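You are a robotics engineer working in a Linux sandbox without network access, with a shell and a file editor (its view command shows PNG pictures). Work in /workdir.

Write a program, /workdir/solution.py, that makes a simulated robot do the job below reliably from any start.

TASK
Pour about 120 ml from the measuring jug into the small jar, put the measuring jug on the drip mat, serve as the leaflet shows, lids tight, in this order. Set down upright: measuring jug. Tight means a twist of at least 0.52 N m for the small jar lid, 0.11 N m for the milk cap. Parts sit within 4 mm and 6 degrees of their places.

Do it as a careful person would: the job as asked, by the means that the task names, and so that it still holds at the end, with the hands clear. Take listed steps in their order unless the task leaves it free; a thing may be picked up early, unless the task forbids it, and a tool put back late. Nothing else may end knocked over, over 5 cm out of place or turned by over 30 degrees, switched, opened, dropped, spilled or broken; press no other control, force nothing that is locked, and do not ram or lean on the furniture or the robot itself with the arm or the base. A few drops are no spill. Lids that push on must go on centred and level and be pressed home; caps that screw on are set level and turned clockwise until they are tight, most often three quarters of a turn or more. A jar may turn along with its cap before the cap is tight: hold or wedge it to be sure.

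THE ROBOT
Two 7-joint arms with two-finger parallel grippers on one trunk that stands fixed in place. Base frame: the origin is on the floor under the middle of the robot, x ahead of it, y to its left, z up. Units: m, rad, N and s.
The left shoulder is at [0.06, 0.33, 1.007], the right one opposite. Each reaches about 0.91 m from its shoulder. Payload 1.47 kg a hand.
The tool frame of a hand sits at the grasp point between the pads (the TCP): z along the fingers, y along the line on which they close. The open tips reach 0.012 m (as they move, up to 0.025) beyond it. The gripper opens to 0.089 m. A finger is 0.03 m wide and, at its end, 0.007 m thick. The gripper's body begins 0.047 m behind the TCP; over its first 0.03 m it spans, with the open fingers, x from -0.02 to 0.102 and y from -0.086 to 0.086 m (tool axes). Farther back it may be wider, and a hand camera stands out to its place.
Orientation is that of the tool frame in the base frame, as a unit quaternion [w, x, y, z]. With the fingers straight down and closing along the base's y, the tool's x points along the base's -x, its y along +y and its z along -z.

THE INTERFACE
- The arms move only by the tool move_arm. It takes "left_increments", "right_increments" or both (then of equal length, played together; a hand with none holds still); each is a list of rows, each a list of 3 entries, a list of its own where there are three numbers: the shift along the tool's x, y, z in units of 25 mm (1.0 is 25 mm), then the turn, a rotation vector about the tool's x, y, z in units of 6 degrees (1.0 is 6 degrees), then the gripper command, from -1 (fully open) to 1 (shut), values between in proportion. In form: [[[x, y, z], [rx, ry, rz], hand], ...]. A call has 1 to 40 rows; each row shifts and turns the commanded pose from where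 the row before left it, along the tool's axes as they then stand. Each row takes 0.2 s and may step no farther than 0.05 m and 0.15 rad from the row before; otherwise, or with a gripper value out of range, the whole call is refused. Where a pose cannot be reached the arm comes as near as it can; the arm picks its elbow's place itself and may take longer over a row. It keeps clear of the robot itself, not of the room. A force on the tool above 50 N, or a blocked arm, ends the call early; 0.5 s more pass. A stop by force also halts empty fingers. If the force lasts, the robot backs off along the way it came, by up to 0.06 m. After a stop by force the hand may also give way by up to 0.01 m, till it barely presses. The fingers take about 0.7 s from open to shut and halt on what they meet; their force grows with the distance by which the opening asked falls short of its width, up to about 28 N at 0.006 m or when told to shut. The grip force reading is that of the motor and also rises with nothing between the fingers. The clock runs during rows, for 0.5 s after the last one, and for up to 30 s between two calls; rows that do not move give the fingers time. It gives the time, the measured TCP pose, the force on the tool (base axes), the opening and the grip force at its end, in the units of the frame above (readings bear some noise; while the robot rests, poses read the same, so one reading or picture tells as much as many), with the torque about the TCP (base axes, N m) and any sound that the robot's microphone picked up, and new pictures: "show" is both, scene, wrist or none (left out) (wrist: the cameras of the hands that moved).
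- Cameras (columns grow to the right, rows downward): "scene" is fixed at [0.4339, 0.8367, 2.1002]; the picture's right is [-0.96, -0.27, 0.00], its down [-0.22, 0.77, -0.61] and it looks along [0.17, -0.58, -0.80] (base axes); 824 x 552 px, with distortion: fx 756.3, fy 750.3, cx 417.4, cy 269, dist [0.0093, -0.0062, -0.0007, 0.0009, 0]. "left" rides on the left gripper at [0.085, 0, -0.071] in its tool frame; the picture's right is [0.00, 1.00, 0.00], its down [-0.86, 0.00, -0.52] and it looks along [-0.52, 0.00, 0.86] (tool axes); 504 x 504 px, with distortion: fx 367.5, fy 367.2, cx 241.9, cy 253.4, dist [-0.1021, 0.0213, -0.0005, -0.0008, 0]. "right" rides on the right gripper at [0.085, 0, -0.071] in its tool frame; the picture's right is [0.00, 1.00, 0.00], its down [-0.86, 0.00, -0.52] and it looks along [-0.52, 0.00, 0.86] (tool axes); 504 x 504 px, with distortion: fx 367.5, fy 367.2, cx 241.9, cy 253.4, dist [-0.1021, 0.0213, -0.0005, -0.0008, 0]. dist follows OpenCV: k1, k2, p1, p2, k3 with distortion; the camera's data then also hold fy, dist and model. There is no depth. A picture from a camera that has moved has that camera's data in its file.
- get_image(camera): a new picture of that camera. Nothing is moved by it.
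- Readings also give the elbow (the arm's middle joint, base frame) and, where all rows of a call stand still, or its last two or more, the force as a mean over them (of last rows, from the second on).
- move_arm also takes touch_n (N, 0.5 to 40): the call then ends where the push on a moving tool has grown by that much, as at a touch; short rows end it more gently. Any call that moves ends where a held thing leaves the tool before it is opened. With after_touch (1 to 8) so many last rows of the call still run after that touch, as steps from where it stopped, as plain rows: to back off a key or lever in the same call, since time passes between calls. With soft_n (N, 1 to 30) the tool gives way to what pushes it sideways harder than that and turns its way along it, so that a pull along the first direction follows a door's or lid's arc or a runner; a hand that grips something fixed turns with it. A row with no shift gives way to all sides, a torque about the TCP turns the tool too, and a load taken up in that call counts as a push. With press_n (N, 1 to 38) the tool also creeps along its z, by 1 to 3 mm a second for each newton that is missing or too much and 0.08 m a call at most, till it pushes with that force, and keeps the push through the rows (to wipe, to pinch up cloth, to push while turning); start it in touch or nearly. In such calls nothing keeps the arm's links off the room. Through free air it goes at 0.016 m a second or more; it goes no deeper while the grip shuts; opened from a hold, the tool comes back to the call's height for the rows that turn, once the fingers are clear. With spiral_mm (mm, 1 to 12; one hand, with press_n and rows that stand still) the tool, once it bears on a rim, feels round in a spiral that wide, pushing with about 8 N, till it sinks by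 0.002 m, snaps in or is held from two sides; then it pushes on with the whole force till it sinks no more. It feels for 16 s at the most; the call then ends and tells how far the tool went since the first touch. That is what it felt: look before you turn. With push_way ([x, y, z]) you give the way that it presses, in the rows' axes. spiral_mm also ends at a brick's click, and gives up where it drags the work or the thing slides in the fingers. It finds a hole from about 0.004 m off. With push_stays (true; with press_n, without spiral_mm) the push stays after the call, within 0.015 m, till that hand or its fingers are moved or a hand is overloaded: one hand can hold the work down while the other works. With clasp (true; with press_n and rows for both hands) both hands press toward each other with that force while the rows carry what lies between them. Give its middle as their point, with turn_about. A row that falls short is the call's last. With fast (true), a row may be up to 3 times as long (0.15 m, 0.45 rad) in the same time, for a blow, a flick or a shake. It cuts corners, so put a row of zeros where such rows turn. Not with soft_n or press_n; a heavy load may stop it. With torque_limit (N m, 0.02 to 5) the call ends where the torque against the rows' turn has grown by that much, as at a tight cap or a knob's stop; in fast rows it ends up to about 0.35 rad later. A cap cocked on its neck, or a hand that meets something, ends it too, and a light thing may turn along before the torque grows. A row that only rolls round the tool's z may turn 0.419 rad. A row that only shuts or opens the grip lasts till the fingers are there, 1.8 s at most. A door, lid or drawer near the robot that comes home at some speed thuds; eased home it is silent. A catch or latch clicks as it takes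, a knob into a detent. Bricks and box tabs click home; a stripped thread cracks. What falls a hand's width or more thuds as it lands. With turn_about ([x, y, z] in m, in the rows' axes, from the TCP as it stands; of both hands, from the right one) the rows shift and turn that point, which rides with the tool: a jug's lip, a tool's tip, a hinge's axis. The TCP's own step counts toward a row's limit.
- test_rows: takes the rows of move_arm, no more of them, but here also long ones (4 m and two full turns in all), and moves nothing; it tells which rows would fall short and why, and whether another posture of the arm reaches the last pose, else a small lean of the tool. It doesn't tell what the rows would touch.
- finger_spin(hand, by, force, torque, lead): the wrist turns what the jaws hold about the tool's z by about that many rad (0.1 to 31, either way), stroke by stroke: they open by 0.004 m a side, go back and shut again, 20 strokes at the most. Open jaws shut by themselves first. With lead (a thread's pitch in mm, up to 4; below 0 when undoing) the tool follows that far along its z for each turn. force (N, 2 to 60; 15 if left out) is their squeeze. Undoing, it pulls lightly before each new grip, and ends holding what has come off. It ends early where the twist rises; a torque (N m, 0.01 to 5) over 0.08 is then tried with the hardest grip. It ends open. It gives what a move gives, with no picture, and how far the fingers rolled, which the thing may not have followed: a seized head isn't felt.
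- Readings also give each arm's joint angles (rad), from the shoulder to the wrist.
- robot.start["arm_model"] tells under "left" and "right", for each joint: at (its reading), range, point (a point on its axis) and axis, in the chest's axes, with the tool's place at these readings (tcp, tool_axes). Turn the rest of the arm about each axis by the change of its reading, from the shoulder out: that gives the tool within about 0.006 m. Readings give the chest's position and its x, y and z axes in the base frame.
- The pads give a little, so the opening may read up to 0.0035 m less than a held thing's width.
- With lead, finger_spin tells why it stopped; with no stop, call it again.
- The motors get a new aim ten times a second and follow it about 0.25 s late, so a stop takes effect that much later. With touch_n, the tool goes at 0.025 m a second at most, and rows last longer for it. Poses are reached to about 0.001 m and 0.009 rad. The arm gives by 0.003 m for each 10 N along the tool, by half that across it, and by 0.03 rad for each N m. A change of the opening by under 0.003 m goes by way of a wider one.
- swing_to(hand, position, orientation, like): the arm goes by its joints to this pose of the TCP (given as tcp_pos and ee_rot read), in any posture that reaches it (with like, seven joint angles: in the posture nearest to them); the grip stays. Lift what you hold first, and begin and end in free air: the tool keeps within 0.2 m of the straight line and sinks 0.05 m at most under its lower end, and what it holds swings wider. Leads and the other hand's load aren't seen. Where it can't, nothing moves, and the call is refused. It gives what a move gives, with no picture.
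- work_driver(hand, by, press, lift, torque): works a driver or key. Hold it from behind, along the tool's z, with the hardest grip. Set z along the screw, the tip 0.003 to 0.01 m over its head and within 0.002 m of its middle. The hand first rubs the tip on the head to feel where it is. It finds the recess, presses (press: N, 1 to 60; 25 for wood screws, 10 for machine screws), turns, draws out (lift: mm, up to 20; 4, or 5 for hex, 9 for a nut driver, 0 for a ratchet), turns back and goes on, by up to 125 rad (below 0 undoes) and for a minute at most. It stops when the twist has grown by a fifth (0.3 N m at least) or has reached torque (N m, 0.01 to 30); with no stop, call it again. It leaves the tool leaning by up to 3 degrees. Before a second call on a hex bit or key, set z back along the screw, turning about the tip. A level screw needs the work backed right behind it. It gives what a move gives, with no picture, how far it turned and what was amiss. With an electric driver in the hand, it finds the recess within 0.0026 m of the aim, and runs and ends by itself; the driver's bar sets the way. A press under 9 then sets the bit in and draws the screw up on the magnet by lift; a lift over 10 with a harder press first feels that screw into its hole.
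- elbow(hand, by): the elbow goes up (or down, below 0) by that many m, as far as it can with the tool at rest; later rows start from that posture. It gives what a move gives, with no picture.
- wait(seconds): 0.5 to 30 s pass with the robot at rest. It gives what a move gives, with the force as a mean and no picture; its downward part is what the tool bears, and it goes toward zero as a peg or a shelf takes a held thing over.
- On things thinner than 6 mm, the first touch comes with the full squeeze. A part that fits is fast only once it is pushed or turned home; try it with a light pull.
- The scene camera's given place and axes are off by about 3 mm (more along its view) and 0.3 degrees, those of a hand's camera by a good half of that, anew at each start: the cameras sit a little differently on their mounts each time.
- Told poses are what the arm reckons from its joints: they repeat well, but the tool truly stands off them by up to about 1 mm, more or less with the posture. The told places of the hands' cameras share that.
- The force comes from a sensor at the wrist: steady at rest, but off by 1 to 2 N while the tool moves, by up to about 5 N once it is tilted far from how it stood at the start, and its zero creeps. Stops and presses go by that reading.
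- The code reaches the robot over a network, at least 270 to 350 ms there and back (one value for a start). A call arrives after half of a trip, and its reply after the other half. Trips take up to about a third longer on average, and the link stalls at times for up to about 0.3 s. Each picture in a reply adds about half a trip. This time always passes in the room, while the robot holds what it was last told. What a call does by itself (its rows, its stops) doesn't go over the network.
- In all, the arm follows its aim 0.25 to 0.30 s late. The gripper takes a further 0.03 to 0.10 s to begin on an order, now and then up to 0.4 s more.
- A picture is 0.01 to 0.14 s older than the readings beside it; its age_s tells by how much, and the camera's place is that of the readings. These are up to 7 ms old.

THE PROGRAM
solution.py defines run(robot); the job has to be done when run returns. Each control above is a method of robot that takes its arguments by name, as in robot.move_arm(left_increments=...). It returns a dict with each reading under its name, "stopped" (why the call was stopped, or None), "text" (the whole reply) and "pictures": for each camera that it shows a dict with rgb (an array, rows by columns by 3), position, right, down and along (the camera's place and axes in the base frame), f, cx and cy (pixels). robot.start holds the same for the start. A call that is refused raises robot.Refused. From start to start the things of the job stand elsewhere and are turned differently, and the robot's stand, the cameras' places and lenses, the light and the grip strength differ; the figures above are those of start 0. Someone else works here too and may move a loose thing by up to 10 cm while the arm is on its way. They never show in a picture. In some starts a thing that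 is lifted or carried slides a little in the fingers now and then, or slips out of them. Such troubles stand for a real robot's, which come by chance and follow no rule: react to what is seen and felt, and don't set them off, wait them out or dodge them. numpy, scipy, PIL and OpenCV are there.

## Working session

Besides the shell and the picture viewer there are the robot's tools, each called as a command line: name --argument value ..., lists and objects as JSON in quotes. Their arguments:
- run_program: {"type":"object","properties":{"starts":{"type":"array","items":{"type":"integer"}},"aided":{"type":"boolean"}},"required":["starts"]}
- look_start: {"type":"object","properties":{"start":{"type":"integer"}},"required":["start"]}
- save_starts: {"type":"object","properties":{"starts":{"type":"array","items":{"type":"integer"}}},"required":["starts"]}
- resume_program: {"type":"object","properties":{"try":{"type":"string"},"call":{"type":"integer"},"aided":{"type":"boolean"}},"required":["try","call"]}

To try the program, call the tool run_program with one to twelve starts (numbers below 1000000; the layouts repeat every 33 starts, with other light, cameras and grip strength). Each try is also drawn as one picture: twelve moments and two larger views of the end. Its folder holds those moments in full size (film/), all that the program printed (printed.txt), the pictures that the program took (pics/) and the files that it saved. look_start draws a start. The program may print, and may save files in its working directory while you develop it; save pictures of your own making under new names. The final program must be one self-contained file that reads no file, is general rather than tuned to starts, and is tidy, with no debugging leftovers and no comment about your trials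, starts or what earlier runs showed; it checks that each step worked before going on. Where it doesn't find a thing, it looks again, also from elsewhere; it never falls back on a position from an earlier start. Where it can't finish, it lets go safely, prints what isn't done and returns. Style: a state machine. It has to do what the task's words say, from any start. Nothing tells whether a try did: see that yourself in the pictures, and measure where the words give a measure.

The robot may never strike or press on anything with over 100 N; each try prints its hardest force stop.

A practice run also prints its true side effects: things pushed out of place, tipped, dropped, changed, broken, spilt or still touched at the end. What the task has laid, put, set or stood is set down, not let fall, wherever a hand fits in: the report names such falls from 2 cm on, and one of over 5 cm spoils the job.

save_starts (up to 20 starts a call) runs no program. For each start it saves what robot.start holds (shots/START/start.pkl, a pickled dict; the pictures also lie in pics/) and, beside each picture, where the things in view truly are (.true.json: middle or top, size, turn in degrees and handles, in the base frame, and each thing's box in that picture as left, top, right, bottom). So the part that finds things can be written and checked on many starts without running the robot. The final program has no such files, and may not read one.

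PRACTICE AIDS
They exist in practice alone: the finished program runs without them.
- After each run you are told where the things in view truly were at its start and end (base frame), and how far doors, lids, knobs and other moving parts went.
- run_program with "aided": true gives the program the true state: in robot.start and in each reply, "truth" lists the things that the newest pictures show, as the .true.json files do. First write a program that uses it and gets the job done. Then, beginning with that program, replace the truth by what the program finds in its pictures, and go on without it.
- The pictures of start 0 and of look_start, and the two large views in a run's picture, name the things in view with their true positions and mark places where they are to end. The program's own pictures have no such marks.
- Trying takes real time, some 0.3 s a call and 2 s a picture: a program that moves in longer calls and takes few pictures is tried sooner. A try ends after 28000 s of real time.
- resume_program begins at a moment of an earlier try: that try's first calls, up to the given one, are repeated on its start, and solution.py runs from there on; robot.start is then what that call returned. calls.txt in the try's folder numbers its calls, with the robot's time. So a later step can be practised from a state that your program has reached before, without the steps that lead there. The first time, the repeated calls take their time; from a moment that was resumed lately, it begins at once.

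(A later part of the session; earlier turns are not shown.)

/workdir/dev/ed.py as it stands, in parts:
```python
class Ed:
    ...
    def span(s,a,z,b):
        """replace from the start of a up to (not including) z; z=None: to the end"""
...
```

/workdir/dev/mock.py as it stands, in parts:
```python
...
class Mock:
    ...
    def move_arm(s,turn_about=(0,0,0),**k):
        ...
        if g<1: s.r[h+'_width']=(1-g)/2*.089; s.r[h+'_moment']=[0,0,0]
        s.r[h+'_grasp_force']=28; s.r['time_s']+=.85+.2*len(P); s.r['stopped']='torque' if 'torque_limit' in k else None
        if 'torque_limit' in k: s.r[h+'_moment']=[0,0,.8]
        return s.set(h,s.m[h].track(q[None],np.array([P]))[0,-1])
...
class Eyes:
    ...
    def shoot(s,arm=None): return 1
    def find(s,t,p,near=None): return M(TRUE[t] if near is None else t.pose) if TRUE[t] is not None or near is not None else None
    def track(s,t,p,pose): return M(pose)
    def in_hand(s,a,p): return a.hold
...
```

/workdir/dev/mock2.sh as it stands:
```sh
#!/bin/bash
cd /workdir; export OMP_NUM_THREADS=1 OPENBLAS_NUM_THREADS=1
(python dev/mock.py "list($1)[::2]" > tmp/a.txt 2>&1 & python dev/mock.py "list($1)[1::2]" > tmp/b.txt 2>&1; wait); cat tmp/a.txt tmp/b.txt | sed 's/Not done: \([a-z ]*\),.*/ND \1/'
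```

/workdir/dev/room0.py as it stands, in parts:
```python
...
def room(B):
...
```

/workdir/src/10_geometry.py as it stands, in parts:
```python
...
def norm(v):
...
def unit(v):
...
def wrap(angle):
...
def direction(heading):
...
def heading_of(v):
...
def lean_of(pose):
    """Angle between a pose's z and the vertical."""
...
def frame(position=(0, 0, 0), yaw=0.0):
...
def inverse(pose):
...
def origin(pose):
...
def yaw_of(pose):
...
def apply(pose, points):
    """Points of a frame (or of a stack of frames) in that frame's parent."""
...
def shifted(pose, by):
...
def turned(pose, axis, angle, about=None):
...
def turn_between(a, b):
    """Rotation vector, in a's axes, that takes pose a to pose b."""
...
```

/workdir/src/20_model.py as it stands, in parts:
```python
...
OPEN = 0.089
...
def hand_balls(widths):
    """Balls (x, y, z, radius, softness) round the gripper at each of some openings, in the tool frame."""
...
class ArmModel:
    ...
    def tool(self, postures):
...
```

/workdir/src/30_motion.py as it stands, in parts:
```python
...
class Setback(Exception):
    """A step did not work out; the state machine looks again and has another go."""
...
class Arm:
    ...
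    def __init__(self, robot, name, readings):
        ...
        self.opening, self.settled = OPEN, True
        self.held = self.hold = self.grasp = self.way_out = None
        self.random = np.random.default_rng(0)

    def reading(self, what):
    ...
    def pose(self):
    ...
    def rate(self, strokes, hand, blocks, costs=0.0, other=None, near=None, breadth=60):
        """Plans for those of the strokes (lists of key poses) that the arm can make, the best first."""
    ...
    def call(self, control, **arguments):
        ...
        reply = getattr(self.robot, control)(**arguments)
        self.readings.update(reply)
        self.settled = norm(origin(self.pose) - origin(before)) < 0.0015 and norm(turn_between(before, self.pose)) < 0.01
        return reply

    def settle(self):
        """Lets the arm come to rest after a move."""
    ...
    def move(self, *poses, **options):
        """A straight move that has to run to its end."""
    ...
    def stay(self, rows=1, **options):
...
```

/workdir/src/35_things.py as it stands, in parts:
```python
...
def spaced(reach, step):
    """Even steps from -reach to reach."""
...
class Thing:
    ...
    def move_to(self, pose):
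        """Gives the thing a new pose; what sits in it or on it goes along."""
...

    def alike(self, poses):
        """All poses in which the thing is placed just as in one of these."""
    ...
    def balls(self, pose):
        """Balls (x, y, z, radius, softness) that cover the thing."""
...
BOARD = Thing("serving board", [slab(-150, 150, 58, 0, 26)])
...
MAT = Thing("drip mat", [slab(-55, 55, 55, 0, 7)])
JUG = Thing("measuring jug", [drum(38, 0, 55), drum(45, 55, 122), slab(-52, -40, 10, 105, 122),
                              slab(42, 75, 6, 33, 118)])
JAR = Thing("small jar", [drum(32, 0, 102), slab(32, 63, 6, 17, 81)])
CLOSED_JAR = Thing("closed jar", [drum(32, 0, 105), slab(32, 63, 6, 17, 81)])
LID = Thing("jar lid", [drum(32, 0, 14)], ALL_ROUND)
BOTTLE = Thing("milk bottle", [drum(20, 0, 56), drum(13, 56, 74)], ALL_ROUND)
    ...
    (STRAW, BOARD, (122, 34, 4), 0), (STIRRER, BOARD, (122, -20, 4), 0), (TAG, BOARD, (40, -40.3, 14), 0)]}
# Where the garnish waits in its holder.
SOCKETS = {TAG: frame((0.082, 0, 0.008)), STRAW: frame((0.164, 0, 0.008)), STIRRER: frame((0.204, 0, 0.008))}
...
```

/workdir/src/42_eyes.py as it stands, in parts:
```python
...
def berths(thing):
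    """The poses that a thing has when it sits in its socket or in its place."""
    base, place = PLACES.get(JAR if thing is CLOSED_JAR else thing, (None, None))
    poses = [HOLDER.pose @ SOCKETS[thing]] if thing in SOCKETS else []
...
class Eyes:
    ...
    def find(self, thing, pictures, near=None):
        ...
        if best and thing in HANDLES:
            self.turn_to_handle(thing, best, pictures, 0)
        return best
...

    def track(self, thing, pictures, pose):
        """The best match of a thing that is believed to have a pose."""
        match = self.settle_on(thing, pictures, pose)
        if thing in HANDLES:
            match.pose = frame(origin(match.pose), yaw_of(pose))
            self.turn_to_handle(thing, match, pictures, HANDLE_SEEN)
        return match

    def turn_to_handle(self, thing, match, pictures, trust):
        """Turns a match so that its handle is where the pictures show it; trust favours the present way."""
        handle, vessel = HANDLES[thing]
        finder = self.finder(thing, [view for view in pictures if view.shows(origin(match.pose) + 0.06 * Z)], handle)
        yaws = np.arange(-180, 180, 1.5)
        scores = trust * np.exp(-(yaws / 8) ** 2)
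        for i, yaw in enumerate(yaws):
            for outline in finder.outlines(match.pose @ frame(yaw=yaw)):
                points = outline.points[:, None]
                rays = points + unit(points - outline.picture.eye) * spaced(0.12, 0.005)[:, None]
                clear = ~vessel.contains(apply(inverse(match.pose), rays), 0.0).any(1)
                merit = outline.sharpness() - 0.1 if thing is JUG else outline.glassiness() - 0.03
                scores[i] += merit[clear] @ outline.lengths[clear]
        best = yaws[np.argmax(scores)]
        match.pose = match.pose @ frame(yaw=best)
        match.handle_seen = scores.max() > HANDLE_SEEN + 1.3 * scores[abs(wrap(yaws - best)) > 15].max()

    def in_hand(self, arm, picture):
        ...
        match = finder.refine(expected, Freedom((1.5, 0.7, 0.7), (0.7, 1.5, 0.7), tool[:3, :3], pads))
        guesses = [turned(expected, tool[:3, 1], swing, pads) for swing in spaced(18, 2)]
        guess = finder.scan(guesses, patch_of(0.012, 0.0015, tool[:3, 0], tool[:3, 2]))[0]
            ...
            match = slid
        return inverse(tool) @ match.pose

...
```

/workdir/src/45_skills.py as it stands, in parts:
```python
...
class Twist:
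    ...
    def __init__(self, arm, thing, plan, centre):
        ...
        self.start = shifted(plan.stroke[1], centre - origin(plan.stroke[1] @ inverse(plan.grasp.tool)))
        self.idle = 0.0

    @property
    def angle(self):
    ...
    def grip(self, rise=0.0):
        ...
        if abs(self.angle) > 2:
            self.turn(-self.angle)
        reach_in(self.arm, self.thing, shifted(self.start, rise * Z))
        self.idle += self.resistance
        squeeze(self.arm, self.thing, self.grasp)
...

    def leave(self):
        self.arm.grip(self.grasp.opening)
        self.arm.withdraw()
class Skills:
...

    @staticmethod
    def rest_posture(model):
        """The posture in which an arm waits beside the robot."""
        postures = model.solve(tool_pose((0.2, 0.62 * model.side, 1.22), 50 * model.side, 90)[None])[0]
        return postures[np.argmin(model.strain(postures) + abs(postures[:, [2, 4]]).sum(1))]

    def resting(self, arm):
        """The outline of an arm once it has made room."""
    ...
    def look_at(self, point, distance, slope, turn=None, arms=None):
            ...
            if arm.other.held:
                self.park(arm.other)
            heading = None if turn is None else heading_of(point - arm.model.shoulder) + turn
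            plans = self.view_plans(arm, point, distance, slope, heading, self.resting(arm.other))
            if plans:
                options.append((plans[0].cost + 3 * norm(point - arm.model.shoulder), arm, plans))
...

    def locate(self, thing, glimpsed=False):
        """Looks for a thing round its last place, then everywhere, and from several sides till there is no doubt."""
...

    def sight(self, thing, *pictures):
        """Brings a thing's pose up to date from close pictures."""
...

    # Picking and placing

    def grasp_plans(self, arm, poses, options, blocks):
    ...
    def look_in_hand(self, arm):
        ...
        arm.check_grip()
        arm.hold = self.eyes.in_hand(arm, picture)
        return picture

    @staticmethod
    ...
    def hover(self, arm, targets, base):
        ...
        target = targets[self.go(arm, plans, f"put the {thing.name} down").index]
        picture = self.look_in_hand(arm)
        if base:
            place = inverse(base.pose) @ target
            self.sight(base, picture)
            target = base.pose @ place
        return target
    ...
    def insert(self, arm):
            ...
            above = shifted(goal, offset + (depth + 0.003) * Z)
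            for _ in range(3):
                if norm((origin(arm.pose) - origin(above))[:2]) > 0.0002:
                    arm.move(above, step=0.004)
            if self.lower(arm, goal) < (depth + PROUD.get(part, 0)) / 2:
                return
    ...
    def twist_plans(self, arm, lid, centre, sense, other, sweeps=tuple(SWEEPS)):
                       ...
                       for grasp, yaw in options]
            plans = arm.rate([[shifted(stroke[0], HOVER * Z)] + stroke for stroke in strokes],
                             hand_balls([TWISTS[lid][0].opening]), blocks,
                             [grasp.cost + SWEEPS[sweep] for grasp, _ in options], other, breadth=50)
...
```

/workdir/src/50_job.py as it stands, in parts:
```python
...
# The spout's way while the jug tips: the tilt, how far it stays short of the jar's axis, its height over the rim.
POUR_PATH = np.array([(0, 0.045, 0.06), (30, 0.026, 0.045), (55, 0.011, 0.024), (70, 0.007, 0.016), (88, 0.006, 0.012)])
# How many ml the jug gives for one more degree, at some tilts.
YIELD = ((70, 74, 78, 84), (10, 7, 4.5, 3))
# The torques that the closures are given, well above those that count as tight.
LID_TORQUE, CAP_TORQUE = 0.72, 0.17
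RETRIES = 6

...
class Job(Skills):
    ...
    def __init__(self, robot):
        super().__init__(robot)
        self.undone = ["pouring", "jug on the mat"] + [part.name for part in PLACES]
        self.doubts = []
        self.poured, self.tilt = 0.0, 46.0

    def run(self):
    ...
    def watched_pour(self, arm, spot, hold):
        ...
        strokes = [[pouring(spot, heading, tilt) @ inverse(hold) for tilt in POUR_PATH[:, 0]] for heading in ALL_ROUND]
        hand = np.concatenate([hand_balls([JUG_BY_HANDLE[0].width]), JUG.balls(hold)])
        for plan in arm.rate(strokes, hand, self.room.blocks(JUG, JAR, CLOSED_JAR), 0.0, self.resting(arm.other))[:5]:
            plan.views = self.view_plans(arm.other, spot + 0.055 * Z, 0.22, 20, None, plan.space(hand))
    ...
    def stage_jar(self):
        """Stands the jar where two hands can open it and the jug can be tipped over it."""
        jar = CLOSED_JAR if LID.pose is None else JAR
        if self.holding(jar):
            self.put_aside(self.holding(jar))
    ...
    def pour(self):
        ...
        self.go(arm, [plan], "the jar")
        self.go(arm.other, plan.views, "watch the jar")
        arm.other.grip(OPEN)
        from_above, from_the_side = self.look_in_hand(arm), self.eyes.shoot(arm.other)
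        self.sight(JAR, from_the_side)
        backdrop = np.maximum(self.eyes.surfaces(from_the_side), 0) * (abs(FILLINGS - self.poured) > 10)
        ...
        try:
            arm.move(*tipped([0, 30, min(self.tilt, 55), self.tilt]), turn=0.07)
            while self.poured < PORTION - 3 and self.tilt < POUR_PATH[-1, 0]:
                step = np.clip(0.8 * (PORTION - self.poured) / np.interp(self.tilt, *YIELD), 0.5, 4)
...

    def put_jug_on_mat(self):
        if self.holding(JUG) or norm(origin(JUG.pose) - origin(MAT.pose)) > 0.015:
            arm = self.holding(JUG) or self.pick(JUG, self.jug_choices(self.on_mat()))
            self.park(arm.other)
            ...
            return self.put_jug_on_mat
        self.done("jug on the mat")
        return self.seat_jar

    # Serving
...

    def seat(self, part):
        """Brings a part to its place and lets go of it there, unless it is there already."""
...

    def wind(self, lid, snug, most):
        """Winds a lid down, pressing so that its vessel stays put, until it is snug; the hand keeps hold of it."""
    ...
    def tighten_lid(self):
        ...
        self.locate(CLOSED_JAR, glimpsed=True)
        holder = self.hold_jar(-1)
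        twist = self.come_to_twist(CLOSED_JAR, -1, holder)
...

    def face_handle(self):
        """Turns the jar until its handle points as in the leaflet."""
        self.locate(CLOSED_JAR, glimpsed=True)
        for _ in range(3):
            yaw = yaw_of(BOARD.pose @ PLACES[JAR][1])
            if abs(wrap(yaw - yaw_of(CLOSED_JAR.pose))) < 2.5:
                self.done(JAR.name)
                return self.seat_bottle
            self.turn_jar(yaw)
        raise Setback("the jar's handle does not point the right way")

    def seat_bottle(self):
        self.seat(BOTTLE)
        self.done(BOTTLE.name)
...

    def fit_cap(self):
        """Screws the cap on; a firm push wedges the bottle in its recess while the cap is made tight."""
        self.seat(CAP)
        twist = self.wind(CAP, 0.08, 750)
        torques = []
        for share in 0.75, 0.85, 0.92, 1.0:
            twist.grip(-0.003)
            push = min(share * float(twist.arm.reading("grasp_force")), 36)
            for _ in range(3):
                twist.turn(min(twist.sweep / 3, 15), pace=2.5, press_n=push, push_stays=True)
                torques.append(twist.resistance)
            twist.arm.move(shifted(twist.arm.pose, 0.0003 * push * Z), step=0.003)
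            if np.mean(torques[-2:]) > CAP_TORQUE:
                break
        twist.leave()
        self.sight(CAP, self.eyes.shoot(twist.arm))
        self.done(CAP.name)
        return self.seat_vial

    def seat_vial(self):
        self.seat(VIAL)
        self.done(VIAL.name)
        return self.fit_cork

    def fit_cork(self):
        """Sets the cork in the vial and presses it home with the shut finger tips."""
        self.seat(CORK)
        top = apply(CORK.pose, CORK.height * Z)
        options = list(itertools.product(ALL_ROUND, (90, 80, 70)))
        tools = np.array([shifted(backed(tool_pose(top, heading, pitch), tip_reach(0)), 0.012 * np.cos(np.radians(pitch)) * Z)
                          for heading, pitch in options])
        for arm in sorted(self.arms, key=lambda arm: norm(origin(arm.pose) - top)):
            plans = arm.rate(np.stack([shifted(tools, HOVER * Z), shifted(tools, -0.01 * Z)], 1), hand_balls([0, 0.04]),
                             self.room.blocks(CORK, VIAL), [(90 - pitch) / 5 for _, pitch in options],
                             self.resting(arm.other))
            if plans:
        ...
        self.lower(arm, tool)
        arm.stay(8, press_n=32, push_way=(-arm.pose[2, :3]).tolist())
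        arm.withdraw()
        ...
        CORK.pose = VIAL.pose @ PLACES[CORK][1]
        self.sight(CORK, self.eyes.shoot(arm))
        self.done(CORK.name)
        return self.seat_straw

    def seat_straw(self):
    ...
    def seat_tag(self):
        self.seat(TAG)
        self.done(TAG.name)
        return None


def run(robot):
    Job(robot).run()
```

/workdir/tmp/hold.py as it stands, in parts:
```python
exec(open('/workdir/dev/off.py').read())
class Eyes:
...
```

```bash
cd /workdir; cat dev/ed.py; cat > tmp/e1.py <<'E'
import sys; sys.path.insert(0,'/workdir/dev'); from ed import Ed
e=Ed(30)
e('''        self.held = self.hold = self.grasp = self.way_out = None
''','''        self.held = self.hold = self.grasp = self.way_out = None
        self.sounds = ""
''')
e('''        self.readings.update(reply)
''','''        self.readings.update(reply)
        self.sounds += str(reply.get("heard", ""))
''')
e=Ed(35)
e('''# Where the garnish waits''','''PARTS = list(PLACES)
PLACES[CLOSED_JAR] = PLACES[JAR]
# Where the garnish waits''')
e=Ed(42)
e("PLACES.get(JAR if thing is CLOSED_JAR else thing, (None, None))","PLACES.get(thing, (None, None))")
e("self.turn_to_handle(thing, best, pictures, 0)","self.turn_to_handle(thing, best, pictures, 180, 0)")
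e.span('    def track(self','        for i, yaw in enumerate(yaws)','''    def track(self, thing, pictures, pose):
        """The best match of a thing that is believed to have a pose."""
        if thing in SOCKETS and thing.base is BOARD:
            return self.finder(thing, pictures).refine(pose, Freedom((0.5, 0.5, 0.3), (3, 3, 1), pivot=origin(pose)),
                                                       reaches=(12, 8, 5, 3, 2))
        match = self.settle_on(thing, pictures, pose)
        if thing in HANDLES:
            match.pose = frame(origin(match.pose), yaw_of(pose))
            self.turn_to_handle(thing, match, pictures, 15, HANDLE_SEEN)
        ray, shift = unit(origin(pose) + thing.height / 2 * Z - pictures[0].eye), origin(match.pose) - origin(pose)
        if len(pictures) == 1 and norm(shift) < 0.01:
            # One view from low down tells little about the distance.
            away = direction(heading_of(ray))
            match.pose = shifted(match.pose, min(2 * ray[2] ** 2 - 1, 0) * (shift @ away) * away)
        return match

    def turn_to_handle(self, thing, match, pictures, reach, trust):
        """Turns a match so that its handle is where the pictures show it; trust favours the present way."""
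        handle, vessel = HANDLES[thing]
        finder = self.finder(thing, [view for view in pictures if view.shows(origin(match.pose) + 0.06 * Z)], handle)
        yaws = spaced(reach, 1.0 + reach / 360)
        scores = trust * np.exp(-(yaws / 10) ** 2)
''')
e('''        match.handle_seen = scores.max() > HANDLE_SEEN + 1.3 * scores[abs(wrap(yaws - best)) > 15].max()
''','''        match.handle_seen = scores.max() > HANDLE_SEEN + 1.3 * scores[abs(wrap(yaws - best)) > 15].max(initial=0)
''')
e.span('        guesses = [turned(expected, tool','        return inverse(tool) @ match.pose','''        for reach, swings, swivels in (0.012, spaced(18, 2), [0]), (0.02, spaced(39, 3), spaced(21 * (arm.held is JUG), 3)):
            guesses = [turned(turned(expected, expected[:3, 2], swivel, pads), tool[:3, 1], swing, pads)
                       for swing, swivel in itertools.product(swings, swivels)]
            guess = finder.scan(guesses, patch_of(reach, reach / 8, tool[:3, 0], tool[:3, 2]))[0]
            slid = finder.refine(guess, Freedom((5, 0.7, 5), (2, 5, 2), tool[:3, :3], pads))
            if slid.lines > max(match.lines + 0.07, LIKELY):
                match = slid
            if match.lines > 0.47:
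                break
''')
e=Ed(45)
e('''            self.turn(-self.angle)
''','''            self.turn(-self.angle)
            self.arm.settle()
''')
e.span('    def locate(self','    def sight(self','''    def close_up(self, thing, turn):
        return self.look_at(thing.middle, 0.19 + thing.extent * 0.8, 46, turn)

    def locate(self, thing, glimpsed=False):
        """Looks for a thing round its last place, then everywhere, and from several sides till there is no doubt."""
        pictures, agreeing = [], 0
        for turn in -30, 40, -80, 85, 0, -120:
            self.room.headroom = 0.0 if glimpsed else HEADROOM
            pictures.append(self.close_up(thing, turn) if glimpsed else self.look_at(thing.middle, 0.36, 58, turn))
            match = self.eyes.find(thing, pictures[-4:], thing.middle)
            clear = match and match.quality > SURE - 0.07 * (thing is JAR)
            agreeing = agreeing + 1 if match and glimpsed and thing.has_pose(match.pose) else 0
            if agreeing > 2 and match.lines > LIKELY or clear and match.handle_seen and glimpsed and len(pictures) > 1:
                thing.move_to(match.pose)
                return
            if len(pictures) == 3 and not clear:
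                self.room.headroom = HEADROOM
                rival = self.eyes.find(thing, self.overview(30))
                match = rival if rival and (not match or rival.quality > match.quality + 0.05) else match
            glimpsed = match is not None
            if match:
                thing.move_to(match.pose)
        raise Astray(thing, "it was not found")

''')
e('''        arm.hold = self.eyes.in_hand(arm, picture)
        return picture
''','''        before, arm.hold = arm.hold, self.eyes.in_hand(arm, picture)
        if norm(turn_between(before, arm.hold)) > 0.2:
            raise Setback(f"the {arm.held.name} has swung in the fingers")
        return picture
''')
e('''            for _ in range(3):
                if norm((origin(arm.pose) - origin(above))[:2]) > 0.0002:
                    arm.move(above, step=0.004)
''','''            for _ in range(2):
                if norm((origin(arm.pose) - origin(above))[:2]) > 0.0003:
                    arm.move(above, step=0.004)
                    arm.settle()
''')
e=Ed(35)
e('''    def alike(self, poses):''','''    def has_pose(self, pose):
        """Whether a pose is much the same as the thing's."""
        turn = turn_between(self.pose, pose) if len(self.turns) == 1 else self.pose[:3, 2] - pose[:3, 2]
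        return norm(origin(pose) - origin(self.pose)) < 0.004 and norm(turn) < 0.1

    def alike(self, poses):''')
E
python tmp/e1.py
```

```text
class Ed:
    def __init__(s,p):
        import glob; s.p=glob.glob(f'/workdir/src/{p}*')[0] if isinstance(p,int) or p[0].isdigit() else '/workdir/'+p; s.s=open(s.p).read()
    def __call__(s,a,b):
        assert s.s.count(a)==1,(s.s.count(a),a); s.s=s.s.replace(a,b); open(s.p,'w').write(s.s); return s
    def span(s,a,z,b):
        """replace from the start of a up to (not including) z; z=None: to the end"""
        assert s.s.count(a)==1,(s.s.count(a),a); i=s.s.index(a); j=len(s.s) if z is None else s.s.index(z,i+1); s.s=s.s[:i]+b+s.s[j:]; open(s.p,'w').write(s.s); return s
```

```bash
cd /workdir; grep -n "sounds\|PARTS\|has_pose\|def close_up\|def track\|def turn_to_handle\|swivels\|has swung" src/*.py | cut -c1-160; cat tmp/a.txt tmp/b.txt | cut -c1-330; pgrep -fa mock.py
```

```text
src/20_model.py:118:    def track(self, postures, paths):
src/30_motion.py:34:        self.sounds = ""
src/30_motion.py:221:        self.sounds += str(reply.get("heard", ""))
src/35_things.py:60:    def has_pose(self, pose):
src/35_things.py:121:PARTS = list(PLACES)
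src/42_eyes.py:205:    def track(self, thing, pictures, pose):
src/42_eyes.py:221:    def turn_to_handle(self, thing, match, pictures, reach, trust):
src/42_eyes.py:243:        for reach, swings, swivels in (0.012, spaced(18, 2), [0]), (0.02, spaced(39, 3), spaced(21 * (arm.held is JUG), 3)):
src/42_eyes.py:245:                       for swing, swivel in itertools.product(swings, swivels)]
src/45_skills.py:200:    def close_up(self, thing, turn):
src/45_skills.py:211:            agreeing = agreeing + 1 if match and glimpsed and thing.has_pose(match.pose) else 0
src/45_skills.py:299:            raise Setback(f"the {arm.held.name} has swung in the fingers")
0 681s cpu25 rt4/59 big2 fail0 jar:r90/2 [r70h] jug:l40/5 jar:l75/2 lid:l80/4 [l-120@20] [l120@20] [l-30@45h] [l-120@20] bottle:l120/2 cap:l110/5 [r-30@30] vial:r60/2 cork:l60/4 straw:r60/2 stirrer:r60/1 tag:l75/6
2 668s cpu38 rt4/58 big0 fail0 jar:r90/1 [l70h] jug:l25/5 jug:r50/3 jar:l90/2 lid:l80/4 [l-200] [l200] [l-70h] [l-200] bottle:r75/1 cap:l80/4 [l-120] vial:r75/2 cork:r75/2 straw:r75/1 stirrer:r75/1 tag:r90/2
4 643s cpu33 rt3/53 big0 fail0 jar:r120/2 [r-200] [l70h] jug:l40/5 jar:l90/2 lid:l80/4 [l-200] [l200] [l-70h] [l-200] bottle:l90/1 cap:l80/4 [l-120] vial:r75/1 cork:r75/2 straw:r75/1 stirrer:r75/1 tag:r90/3
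6 741s cpu36 rt5/67 big1 fail0 jar:r90/1 [r-200] [l70h] jug:l40/6 jar:l90/2 lid:l100/3 [l-200] [l200] [l-70h] [l-200] bottle:l120/7 bottle:l90/1 cap:l65/7 cap:l80/4 [l-120] vial:l60/8 vial:l75/2 cork:l75/2 straw:l75/2 stirrer:l75/1 tag:l90/3
8 648s cpu28 rt3/51 big0 fail0 jar:r90/2 [l70h] jug:l40/4 jar:l75/3 lid:l80/4 [l-120@10] [l120@10] [l-70@10h] [l-120@10] bottle:l105/2 cap:l100/4 [l-70@10] vial:l75/2 cork:l75/2 straw:l60/2 stirrer:l75/1 tag:l90/3
10 618s cpu30 rt3/51 big0 fail0 jar:r105/1 [l70h] jug:l50/2 jar:l90/2 lid:l80/4 [l-200] [l200] [l-70h] [l-200] bottle:l90/1 cap:l80/3 [l-120] vial:l90/1 cork:l90/2 straw:l75/1 stirrer:l75/1 tag:l90/3
12 650s cpu29 rt4/57 big2 fail1 jar:r105/1 [l70h] jug:l40/5 jar:l90/2 lid:l80/4 [l-200] [l200] [l-70h] [l-200] bottle:l90/1 cap:l80/3 [l-120] vial:r75/2 cork:l75/2 straw:r75/1 stirrer:r75/1 tag:r90/3
14 706s cpu26 rt3/60 big0 fail0 jar:r90/2 [l-120] [l70h] jug:l25/6 jar:l75/3 lid:l80/4 [l-120@10] [l120@10] [l-70@10h] [l-120@10] bottle:l105/2 cap:l100/4 [l-70@10] vial:l60/8 vial:l75/2 cork:l75/2 straw:l60/2 stirrer:l75/1 tag:l90/3
16 683s cpu36 rt4/59 big1 fail0 jar:r120/5 [l70h] jug:r25/5 jug:l50/3 jar:l75/2 lid:l80/4 [l-200] [l200] [l-70h] [l-200] bottle:r75/2 cap:l80/4 [l-70@10] vial:r75/2 cork:r75/4 straw:r75/2 stirrer:r75/1 tag:r90/3
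18 689s cpu29 rt4/60 big0 fail0 jar:r90/1 [l70h] jug:l40/6 jar:l90/2 lid:l80/4 [l-200] [l200] [l-70h] [l-200] bottle:l45/6 bottle:r75/1 cap:r80/4 [l-120] vial:l75/2 cork:l75/2 straw:r75/1 stirrer:r75/1 tag:r90/3
20 689s cpu38 rt5/57 big3 fail0 jar:r90/2 [r-200] [l70h] jug:l25/5 jug:l35/3 jar:l90/2 lid:l80/4 [l-200] [l200] [l-70h] [l-200] bottle:l90/1 cap:l100/4 [l-120] vial:l90/1 cork:l90/1 straw:l75/1 stirrer:l75/1 tag:r90/3
22 668s cpu31 rt3/57 big0 fail0 jar:r75/2 [l70h] jug:l50/3 jar:l90/2 lid:l80/4 [l-200] [l200] [l-70h] [l-200] bottle:l90/1 cap:l80/3 [l-120] vial:l108/7 vial:l90/1 cork:l105/3 straw:l75/1 stirrer:l75/1 tag:l90/3
24 119s cpu17 rt1/15 big0 fail0 jar:r90/1 [l70h] 
   !take_jug: no hand can get at the measuring jug 
   !Not done: pouring, jug on the mat, small jar, jar lid, milk bottle, milk cap, syrup vial, cork, straw, stirrer, order tag
26 657s cpu27 rt3/56 big0 fail0 jar:r90/1 [l70h] jug:l35/3 jar:l90/2 lid:l100/4 [l-200] [l200] [l-70h] [l-200] bottle:r75/1 cap:l80/4 [r-120] vial:l75/2 cork:r90/2 straw:r75/1 stirrer:r75/1 tag:r90/2
28 377s cpu18 rt2/35 big0 fail0 jar:r90/1 [l70h] jug:r25/5 jug:l50/3 jar:l75/3 lid:l80/4 [l-120@10] 
   !fit_lid: MOCK lost fit_lid/leave/withdraw/move/probe [l-120@10] [l-120@10] 
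   !Not done: small jar, jar lid, milk bottle, milk cap, syrup vial, cork, straw, stirrer, order tag
30 137s cpu20 rt1/19 big0 fail0 jar:r120/5 [l70h] 
   !take_jug: no hand can get at the measuring jug 
   !Not done: pouring, jug on the mat, small jar, jar lid, milk bottle, milk cap, syrup vial, cork, straw, stirrer, order tag
32 626s cpu24 rt3/51 big0 fail0 jar:r105/1 [l70h] jug:l25/5 jar:l90/2 lid:l80/4 [l-200] [l200] [l-70h] [l-200] bottle:l90/1 cap:l80/3 [l-120] vial:l90/1 cork:l90/2 straw:l75/1 stirrer:l75/1 tag:l90/3
1 41s cpu104 rt1/12 big0 fail0 
   !stage_jar: there is no room to open the jar 
   !Not done: pouring, jug on the mat, small jar, jar lid, milk bottle, milk cap, syrup vial, cork, straw, stirrer, order tag
3 138s cpu21 rt1/19 big0 fail0 jar:r90/2 [l70h] 
   !take_jug: no hand can get at the measuring jug 
   !Not done: pouring, jug on the mat, small jar, jar lid, milk bottle, milk cap, syrup vial, cork, straw, stirrer, order tag
5 714s cpu39 rt4/62 big0 fail0 jar:r90/1 [l-120] [r70h] jug:l40/3 jar:l90/1 lid:l80/3 [l-200] [l200] [l-70h] [l-200] bottle:l90/1 cap:l80/3 [l-120] vial:l75/2 cork:l45/11 cork:l45/7 cork:l90/2 straw:l75/1 stirrer:l75/1 tag:l90/3
7 626s cpu28 rt3/52 big0 fail0 jar:r90/2 [l70h] jug:l40/5 jar:l90/2 lid:l80/4 [l-200] [l200] [l-70h] [l-200] bottle:l90/1 cap:l80/4 [l-120] vial:l75/1 cork:l75/2 straw:l60/1 stirrer:l75/1 tag:r90/3
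9 643s cpu28 rt3/52 big0 fail0 jar:r90/1 [l70h] jug:l35/2 jar:l75/2 lid:l80/4 [l-200] [l200] [l-70h] [l-200] bottle:l75/2 cap:l80/4 [l-70@10] vial:l75/2 cork:l75/2 straw:r75/2 stirrer:r75/1 tag:r90/3
11 732s cpu35 rt7/69 big2 fail0 
   !survey: MOCK lost travel/travel/glide/move/probe jar:r90/2 [l70h] jug:l65/3 jar:l90/2 lid:l100/4 [l-200] [l200] [l-70h] [l-200] bottle:l90/1 cap:l80/3 [l-120] vial:r30/11 vial:l90/1 cork:l90/1 straw:l75/1 stirrer:l75/1 tag:r90/3
13 701s cpu37 rt4/56 big1 fail0 jar:r90/2 [l-200] [l70h] jug:l25/7 jug:l35/3 jar:l90/2 lid:l100/4 [l-200] [l200] [l-70h] [l-200] bottle:l90/1 cap:l80/3 [l-120] vial:l90/1 cork:l90/2 straw:l75/1 stirrer:l75/1 tag:l90/3
15 634s cpu27 rt3/53 big0 fail0 jar:r90/1 [l70h] jug:r25/8 jar:l90/2 lid:l100/4 [l-200] [l200] [l-70h] [l-200] bottle:l90/1 cap:l100/4 [l-120] vial:l90/1 cork:l90/2 straw:l75/1 stirrer:l75/1 tag:l90/3
17 650s cpu28 rt6/56 big2 fail2 jar:r75/2 [r70@20h] jug:l40/6 jar:l90/2 lid:l100/4 [l-200] [l200] [l-70h] [l-200] bottle:l90/1 cap:l80/3 [l-120] vial:l90/1 cork:l90/1 straw:l75/1 stirrer:l75/1 tag:l90/3
19 727s cpu30 rt4/62 big0 fail0 jar:l120/2 [r70h] jug:l25/7 jar:l90/2 lid:l80/4 [l-200] [l200] [l-70h] [l-200] bottle:l90/1 cap:l116/7 cap:l80/3 [l-120] vial:l90/1 cork:l45/9 cork:l60/9 cork:l90/2 straw:l75/1 stirrer:l75/1 tag:l90/3
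21 121s cpu22 rt1/15 big0 fail0 jar:r90/2 [l70h] 
   !take_jug: no hand can get at the measuring jug 
   !Not done: pouring, jug on the mat, small jar, jar lid, milk bottle, milk cap, syrup vial, cork, straw, stirrer, order tag
23 671s cpu27 rt3/53 big0 fail0 jar:r75/2 [l70h] jug:l25/6 jug:l35/3 jar:l90/2 lid:l80/4 [l-200] [l200] [l-70h] [l-200] bottle:l90/1 cap:l80/3 [l-120] vial:l90/1 cork:l75/2 straw:l75/1 stirrer:l75/1 tag:l90/3
25 657s cpu27 rt4/54 big1 fail0 jar:r90/1 [l-200] [l70h] jug:l35/3 jar:l90/2 lid:l100/4 [l-200] [l200] [l-70h] [l-200] bottle:l90/1 cap:l80/3 [l-120] vial:l90/1 cork:l90/1 straw:l75/1 stirrer:l75/1 tag:l90/3
27 702s cpu30 rt4/62 big0 fail0 jar:r90/1 [l70h] jug:l25/4 jar:l90/2 lid:l80/4 [l-200] [l200] [l-70h] [l-200] bottle:l30/8 bottle:l90/1 cap:l100/4 [l-120] vial:l60/7 vial:r75/1 cork:r75/2 straw:r75/1 stirrer:r75/1 tag:r90/3
29 646s cpu27 rt3/54 big0 fail0 jar:r90/1 [l70h] jug:l40/3 jar:l75/2 lid:l80/4 [l-200] [l200] [l-70h] [l-200] bottle:r75/2 cap:l80/4 [l-70@10] vial:r75/2 cork:r75/5 straw:r75/2 stirrer:r75/1 tag:r90/3
31 633s cpu29 rt3/51 big0 fail0 jar:r90/2 [l70h] jug:l50/2 jar:l90/2 lid:l80/4 [l-200] [l200] [l-70h] [l-200] bottle:l90/1 cap:l80/4 [l-120] vial:l90/1 cork:l75/2 straw:l75/1 stirrer:l75/1 tag:l90/3
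```

```bash
cd /workdir; cat > tmp/e2.py <<'E'
import sys; sys.path.insert(0,'/workdir/dev'); from ed import Ed
e=Ed(45)
e('''            plans = arm.rate([[shifted(stroke[0], HOVER * Z)] + stroke for stroke in strokes],
''','''            plans = arm.rate([[shifted(poses[0], HOVER * Z), *poses, shifted(poses[-1], HOVER * Z)] for poses in strokes],
''')
e('''    # Picking and placing
''','''    def examine(self, thing):
        self.sight(thing, *(self.close_up(thing, turn) for turn in (-30, 40)))

    # Picking and placing
''')
e=Ed(50)
e('''LID_TORQUE, CAP_TORQUE = 0.72, 0.17
''','''LID_TORQUE, CAP_TORQUE, LEAST_CAP_TORQUE = 0.72, 0.155, 0.125
# The torque at which a closure is snug; if that comes before it has made the given angle, it is cocked.
THREADS = {LID: (0.12, 110), CAP: (0.08, 200)}
''')
e('''[part.name for part in PLACES]
        self.doubts = []
''','''[part.name for part in PARTS]
        self.doubts = []
        self.wound = Counter()
''')
e('''        jar = CLOSED_JAR if LID.pose is None else JAR
''','''        jar = CLOSED_JAR if CLOSED_JAR.pose is not None or self.holding(CLOSED_JAR) else JAR
''')
e('''        hand = np.concatenate([hand_balls([JUG_BY_HANDLE[0].width]), JUG.balls(hold)])
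''','''        strokes = [[shifted(stroke[0], HOVER * Z)] + stroke[1:] for stroke in strokes]
        hand = np.concatenate([hand_balls([JUG_BY_HANDLE[0].width]), JUG.balls(hold)])
''')
e('''        strokes = [[shifted(stroke[0], HOVER * Z)] + stroke[1:] for stroke in strokes]
''','')
e("np.array([(0, 0.045, 0.06), (30, 0.026, 0.045),","np.array([(0, 0.045, 0.105), (30, 0.026, 0.05),")
e('''        self.go(arm.other, plan.views, "watch the jar")
        arm.other.grip(OPEN)
        from_above, from_the_side = self.look_in_hand(arm), self.eyes.shoot(arm.other)
''','''        self.look_in_hand(arm)
        self.go(arm.other, plan.views, "watch the jar")
        arm.other.grip(OPEN)
        from_the_side = self.eyes.shoot(arm.other)
''')
e('''            arm.move(*tipped([0, 30, min(self.tilt, 55), self.tilt]), turn=0.07)
''','''            arm.move(*tipped([0, 30, DRY_TILT]), turn=0.07)
            self.look_in_hand(arm)
            arm.move(*tipped([DRY_TILT, 55, self.tilt]), step=0.008, turn=0.04)
''')
e('''        self.poured, self.tilt = 0.0, 46.0
''','''        self.poured, self.tilt = 0.0, 55.0
''')
e('''# How many ml the jug gives for one more degree, at some tilts.
''','''# Nothing runs out up to this tilt; later the jug gives so many ml for one more degree, at some tilts.
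DRY_TILT = 42
''')
e.span('    @staticmethod\n    def in_place','    def seat(self','''    @staticmethod
    def in_place(part):
        base, place = PLACES[part]
        return part.pose is not None and lean_of(part.pose) < 6 and norm(
            (origin(part.pose) - origin(base.pose @ place)) * (1, 1, 0.4)) < 0.0045

''')
e('''            self.park(arm.other)
            self.insert(arm)
''','''            self.park(arm.other)
            self.wound[part], arm.sounds = 0, ""
            self.insert(arm)
''')
e.span('    def wind(self','        holder = self.hold_jar(-1)','''    def wind(self, lid):
        """Winds a closure down, pressing so that its vessel stays put, until it is snug; the hand keeps hold of it."""
        (base, place), (snug, least) = PLACES[lid], THREADS[lid]
        twist = self.come_to_twist(lid, -1)
        drop, stops = lid.pose[2, 3] - (base.pose @ place)[2, 3], 0
        while self.wound[lid] < 3.5 * least and not (stops and self.wound[lid] > least):
            if stops == 3:
                twist.turn(-twist.angle)
                for _ in range(int(self.wound.pop(lid) / twist.sweep) + 1):
                    twist.turn_back()
                raise Astray(lid, "it sits cocked")
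            twist.grip(-min(self.wound[lid] / 360 * 0.003, drop))
            stops = stops + 1 if twist.turn(twist.sweep, press_n=12, torque_limit=snug) else 0
            self.wound[lid] += twist.angle
        twist.home = -drop
        lid.pose = shifted(lid.pose, -drop * Z)
        return twist

    def fit_lid(self):
        if CLOSED_JAR.pose is None:
            self.seat(LID)
            twist = self.wind(LID)
            CLOSED_JAR.pose, CLOSED_JAR.base, JAR.pose, LID.pose = JAR.pose, BOARD, None, None
            twist.leave()
        return self.tighten_lid

    def tighten_lid(self):
        """One hand holds the jar by its handle while the other turns the lid until the wrist feels it tight."""
        self.examine(CLOSED_JAR)
''')
e.span('    def face_handle','    def seat_bottle','''    def face_handle(self):
        """Turns the jar until its handle points as in the leaflet."""
        self.seat(CLOSED_JAR)
        for _ in range(3):
            self.examine(CLOSED_JAR)
            yaw = yaw_of(BOARD.pose @ PLACES[JAR][1])
            if abs(wrap(yaw - yaw_of(CLOSED_JAR.pose))) < 2.5:
                self.done(JAR.name)
                return self.seat_bottle
            self.turn_jar(yaw)
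        raise Setback("the jar's handle does not point the right way")

''')
e.span('    def fit_cap(self','    def seat_vial','''    def fit_cap(self):
        """Screws the cap on; a firm push keeps the bottle from turning until the wrist feels the cap tight."""
        if CAP.name not in self.undone:
            return self.seat_vial
        self.seat(CAP)
        twist = self.wind(CAP)
        arm, reached = twist.arm, 0.0
        for share in 0.75, 0.8, 0.85, 0.9, 0.95, 1.0:
            twist.grip(twist.home)
            push, height, torques = min(share * float(arm.reading("grasp_force")), 36), arm.pose[2, 3], []
            while len(torques) < 3 and arm.pose[2, 3] > height - 0.004:
                twist.turn(min(twist.sweep / 3, 15), pace=2.5, press_n=push, push_stays=True)
                torques.append(twist.resistance)
            if arm.pose[2, 3] > height - 0.004:
                reached = max(reached, np.mean(torques))
            arm.move(shifted(arm.pose, 0.0003 * push * Z), step=0.003)
            if reached > CAP_TORQUE:
                break
        twist.leave()
        self.sight(CAP, self.eyes.shoot(arm))
        if reached < LEAST_CAP_TORQUE:
            raise Setback(f"the milk cap took only {reached:.2f} N m")
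        self.done(CAP.name)
        return self.seat_vial

''')
e.span('    def fit_cork(self','        top = apply(CORK','''    def fit_cork(self):
        """Sets the cork in the vial; if it is not heard to snap in, it is pressed home."""
        self.seat(CORK)
        if not any("snap" in arm.sounds or "click" in arm.sounds for arm in self.arms) and CORK.name in self.undone:
            self.press_cork()
        self.done(CORK.name)
        return self.seat_straw

    def press_cork(self):
        """Presses on the cork with the shut finger tips."""
''')
e('''        arm.stay(8, press_n=32,''','''        arm.stay(8, press_n=28,''')
e('''        self.sight(CORK, self.eyes.shoot(arm))
        self.done(CORK.name)
        return self.seat_straw
''','''        self.sight(CORK, self.eyes.shoot(arm))
''')
e('''        self.done(TAG.name)
        return None
''','''        self.done(TAG.name)
        return self.inspect

    def inspect(self):
        """Has a last look at the mat and the board, and goes back to whatever is no longer right."""
        picture = self.look_at(JUG.middle, 0.3, 58)
        for thing in MAT, JUG:
            self.sight(thing, picture)
        if not self.jug_is_on_mat():
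            self.undone.append("jug on the mat")
            return self.put_jug_on_mat
        pictures = [self.look_at(BOARD.middle + 0.04 * Z, 0.34, 52, turn) for turn in (-30, 30)]
        self.sight(BOARD, *pictures)
        for part, state in ((CLOSED_JAR, self.face_handle), (BOTTLE, self.seat_bottle), (CAP, self.fit_cap),
                            (VIAL, self.seat_vial), (CORK, self.fit_cork), (STRAW, self.seat_straw),
                            (STIRRER, self.seat_stirrer), (TAG, self.seat_tag)):
            self.sight(part, *pictures)
            if not self.in_place(part):
                self.undone.append((JAR if part is CLOSED_JAR else part).name)
                return state
        return None
''')
e.span('    def put_jug_on_mat','            arm = self.holding(JUG) or self.pick(JUG, self.jug_c','''    def jug_is_on_mat(self):
        return not self.holding(JUG) and norm(origin(JUG.pose) - origin(MAT.pose)) < 0.015

    def put_jug_on_mat(self):
        if not self.jug_is_on_mat():
''')
e('''        self.done("jug on the mat")
        return self.seat_jar
''','''        self.done("jug on the mat")
        return self.seat_jar if JAR.name in self.undone else self.inspect
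''')
e=Ed(45)
e('''        self.idle = 0.0

''','''        self.idle = self.home = 0.0

''')
e('''    def leave(self):
''','''    def turn_back(self):
        """Makes a stroke the other way round."""
        self.arm.grip(self.grasp.opening)
        self.turn(self.sweep - self.angle)
        squeeze(self.arm, self.thing, self.grasp)
        self.turn(-self.sweep, lead=0.003)

    def leave(self):
''')
E
python tmp/e2.py; sed -i 's/self.turn(-self.sweep, lead=0.003)/self.turn(-self.sweep, lead=-0.003)/' src/45_skills.py; sed -i "s/s.r\['stopped'\]='torque' if 'torque_limit' in k else None/s.r['stopped']='torque' if k.get('torque_limit',0)>.2 else None/; s/if 'torque_limit' in k: s.r\[h+'_moment'\]/if 'torque_limit' in k or 'push_stays' in k: s.r[h+'_moment']/" dev/mock.py; dev/mock2.sh "[10,28]"
```

```text
10 676s cpu26 rt4/60 big2 fail0 jar:r105/1 [l70h] jug:l50/3 jar:l90/1 lid:l80/4 [l-200] [l200] [l-70h] [l-200] bottle:l75/1 cap:l80/3 [l-120] vial:l90/1 cork:l90/2 straw:l75/1 stirrer:l75/1 tag:l90/3
28 899s cpu29 rt4/68 big0 fail0 jar:r90/1 [l70h] jug:r25/5 jug:l50/3 jar:l75/3 lid:l80/4 [l-120@20] [l120@20] [l-70@10h] [l-120@20] bottle:l-0/10 bottle:l75/2 cap:l80/4 [l-30@30] vial:l60/2 cork:l75/3 straw:l60/2 stirrer:l60/1 tag:l90/3
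```

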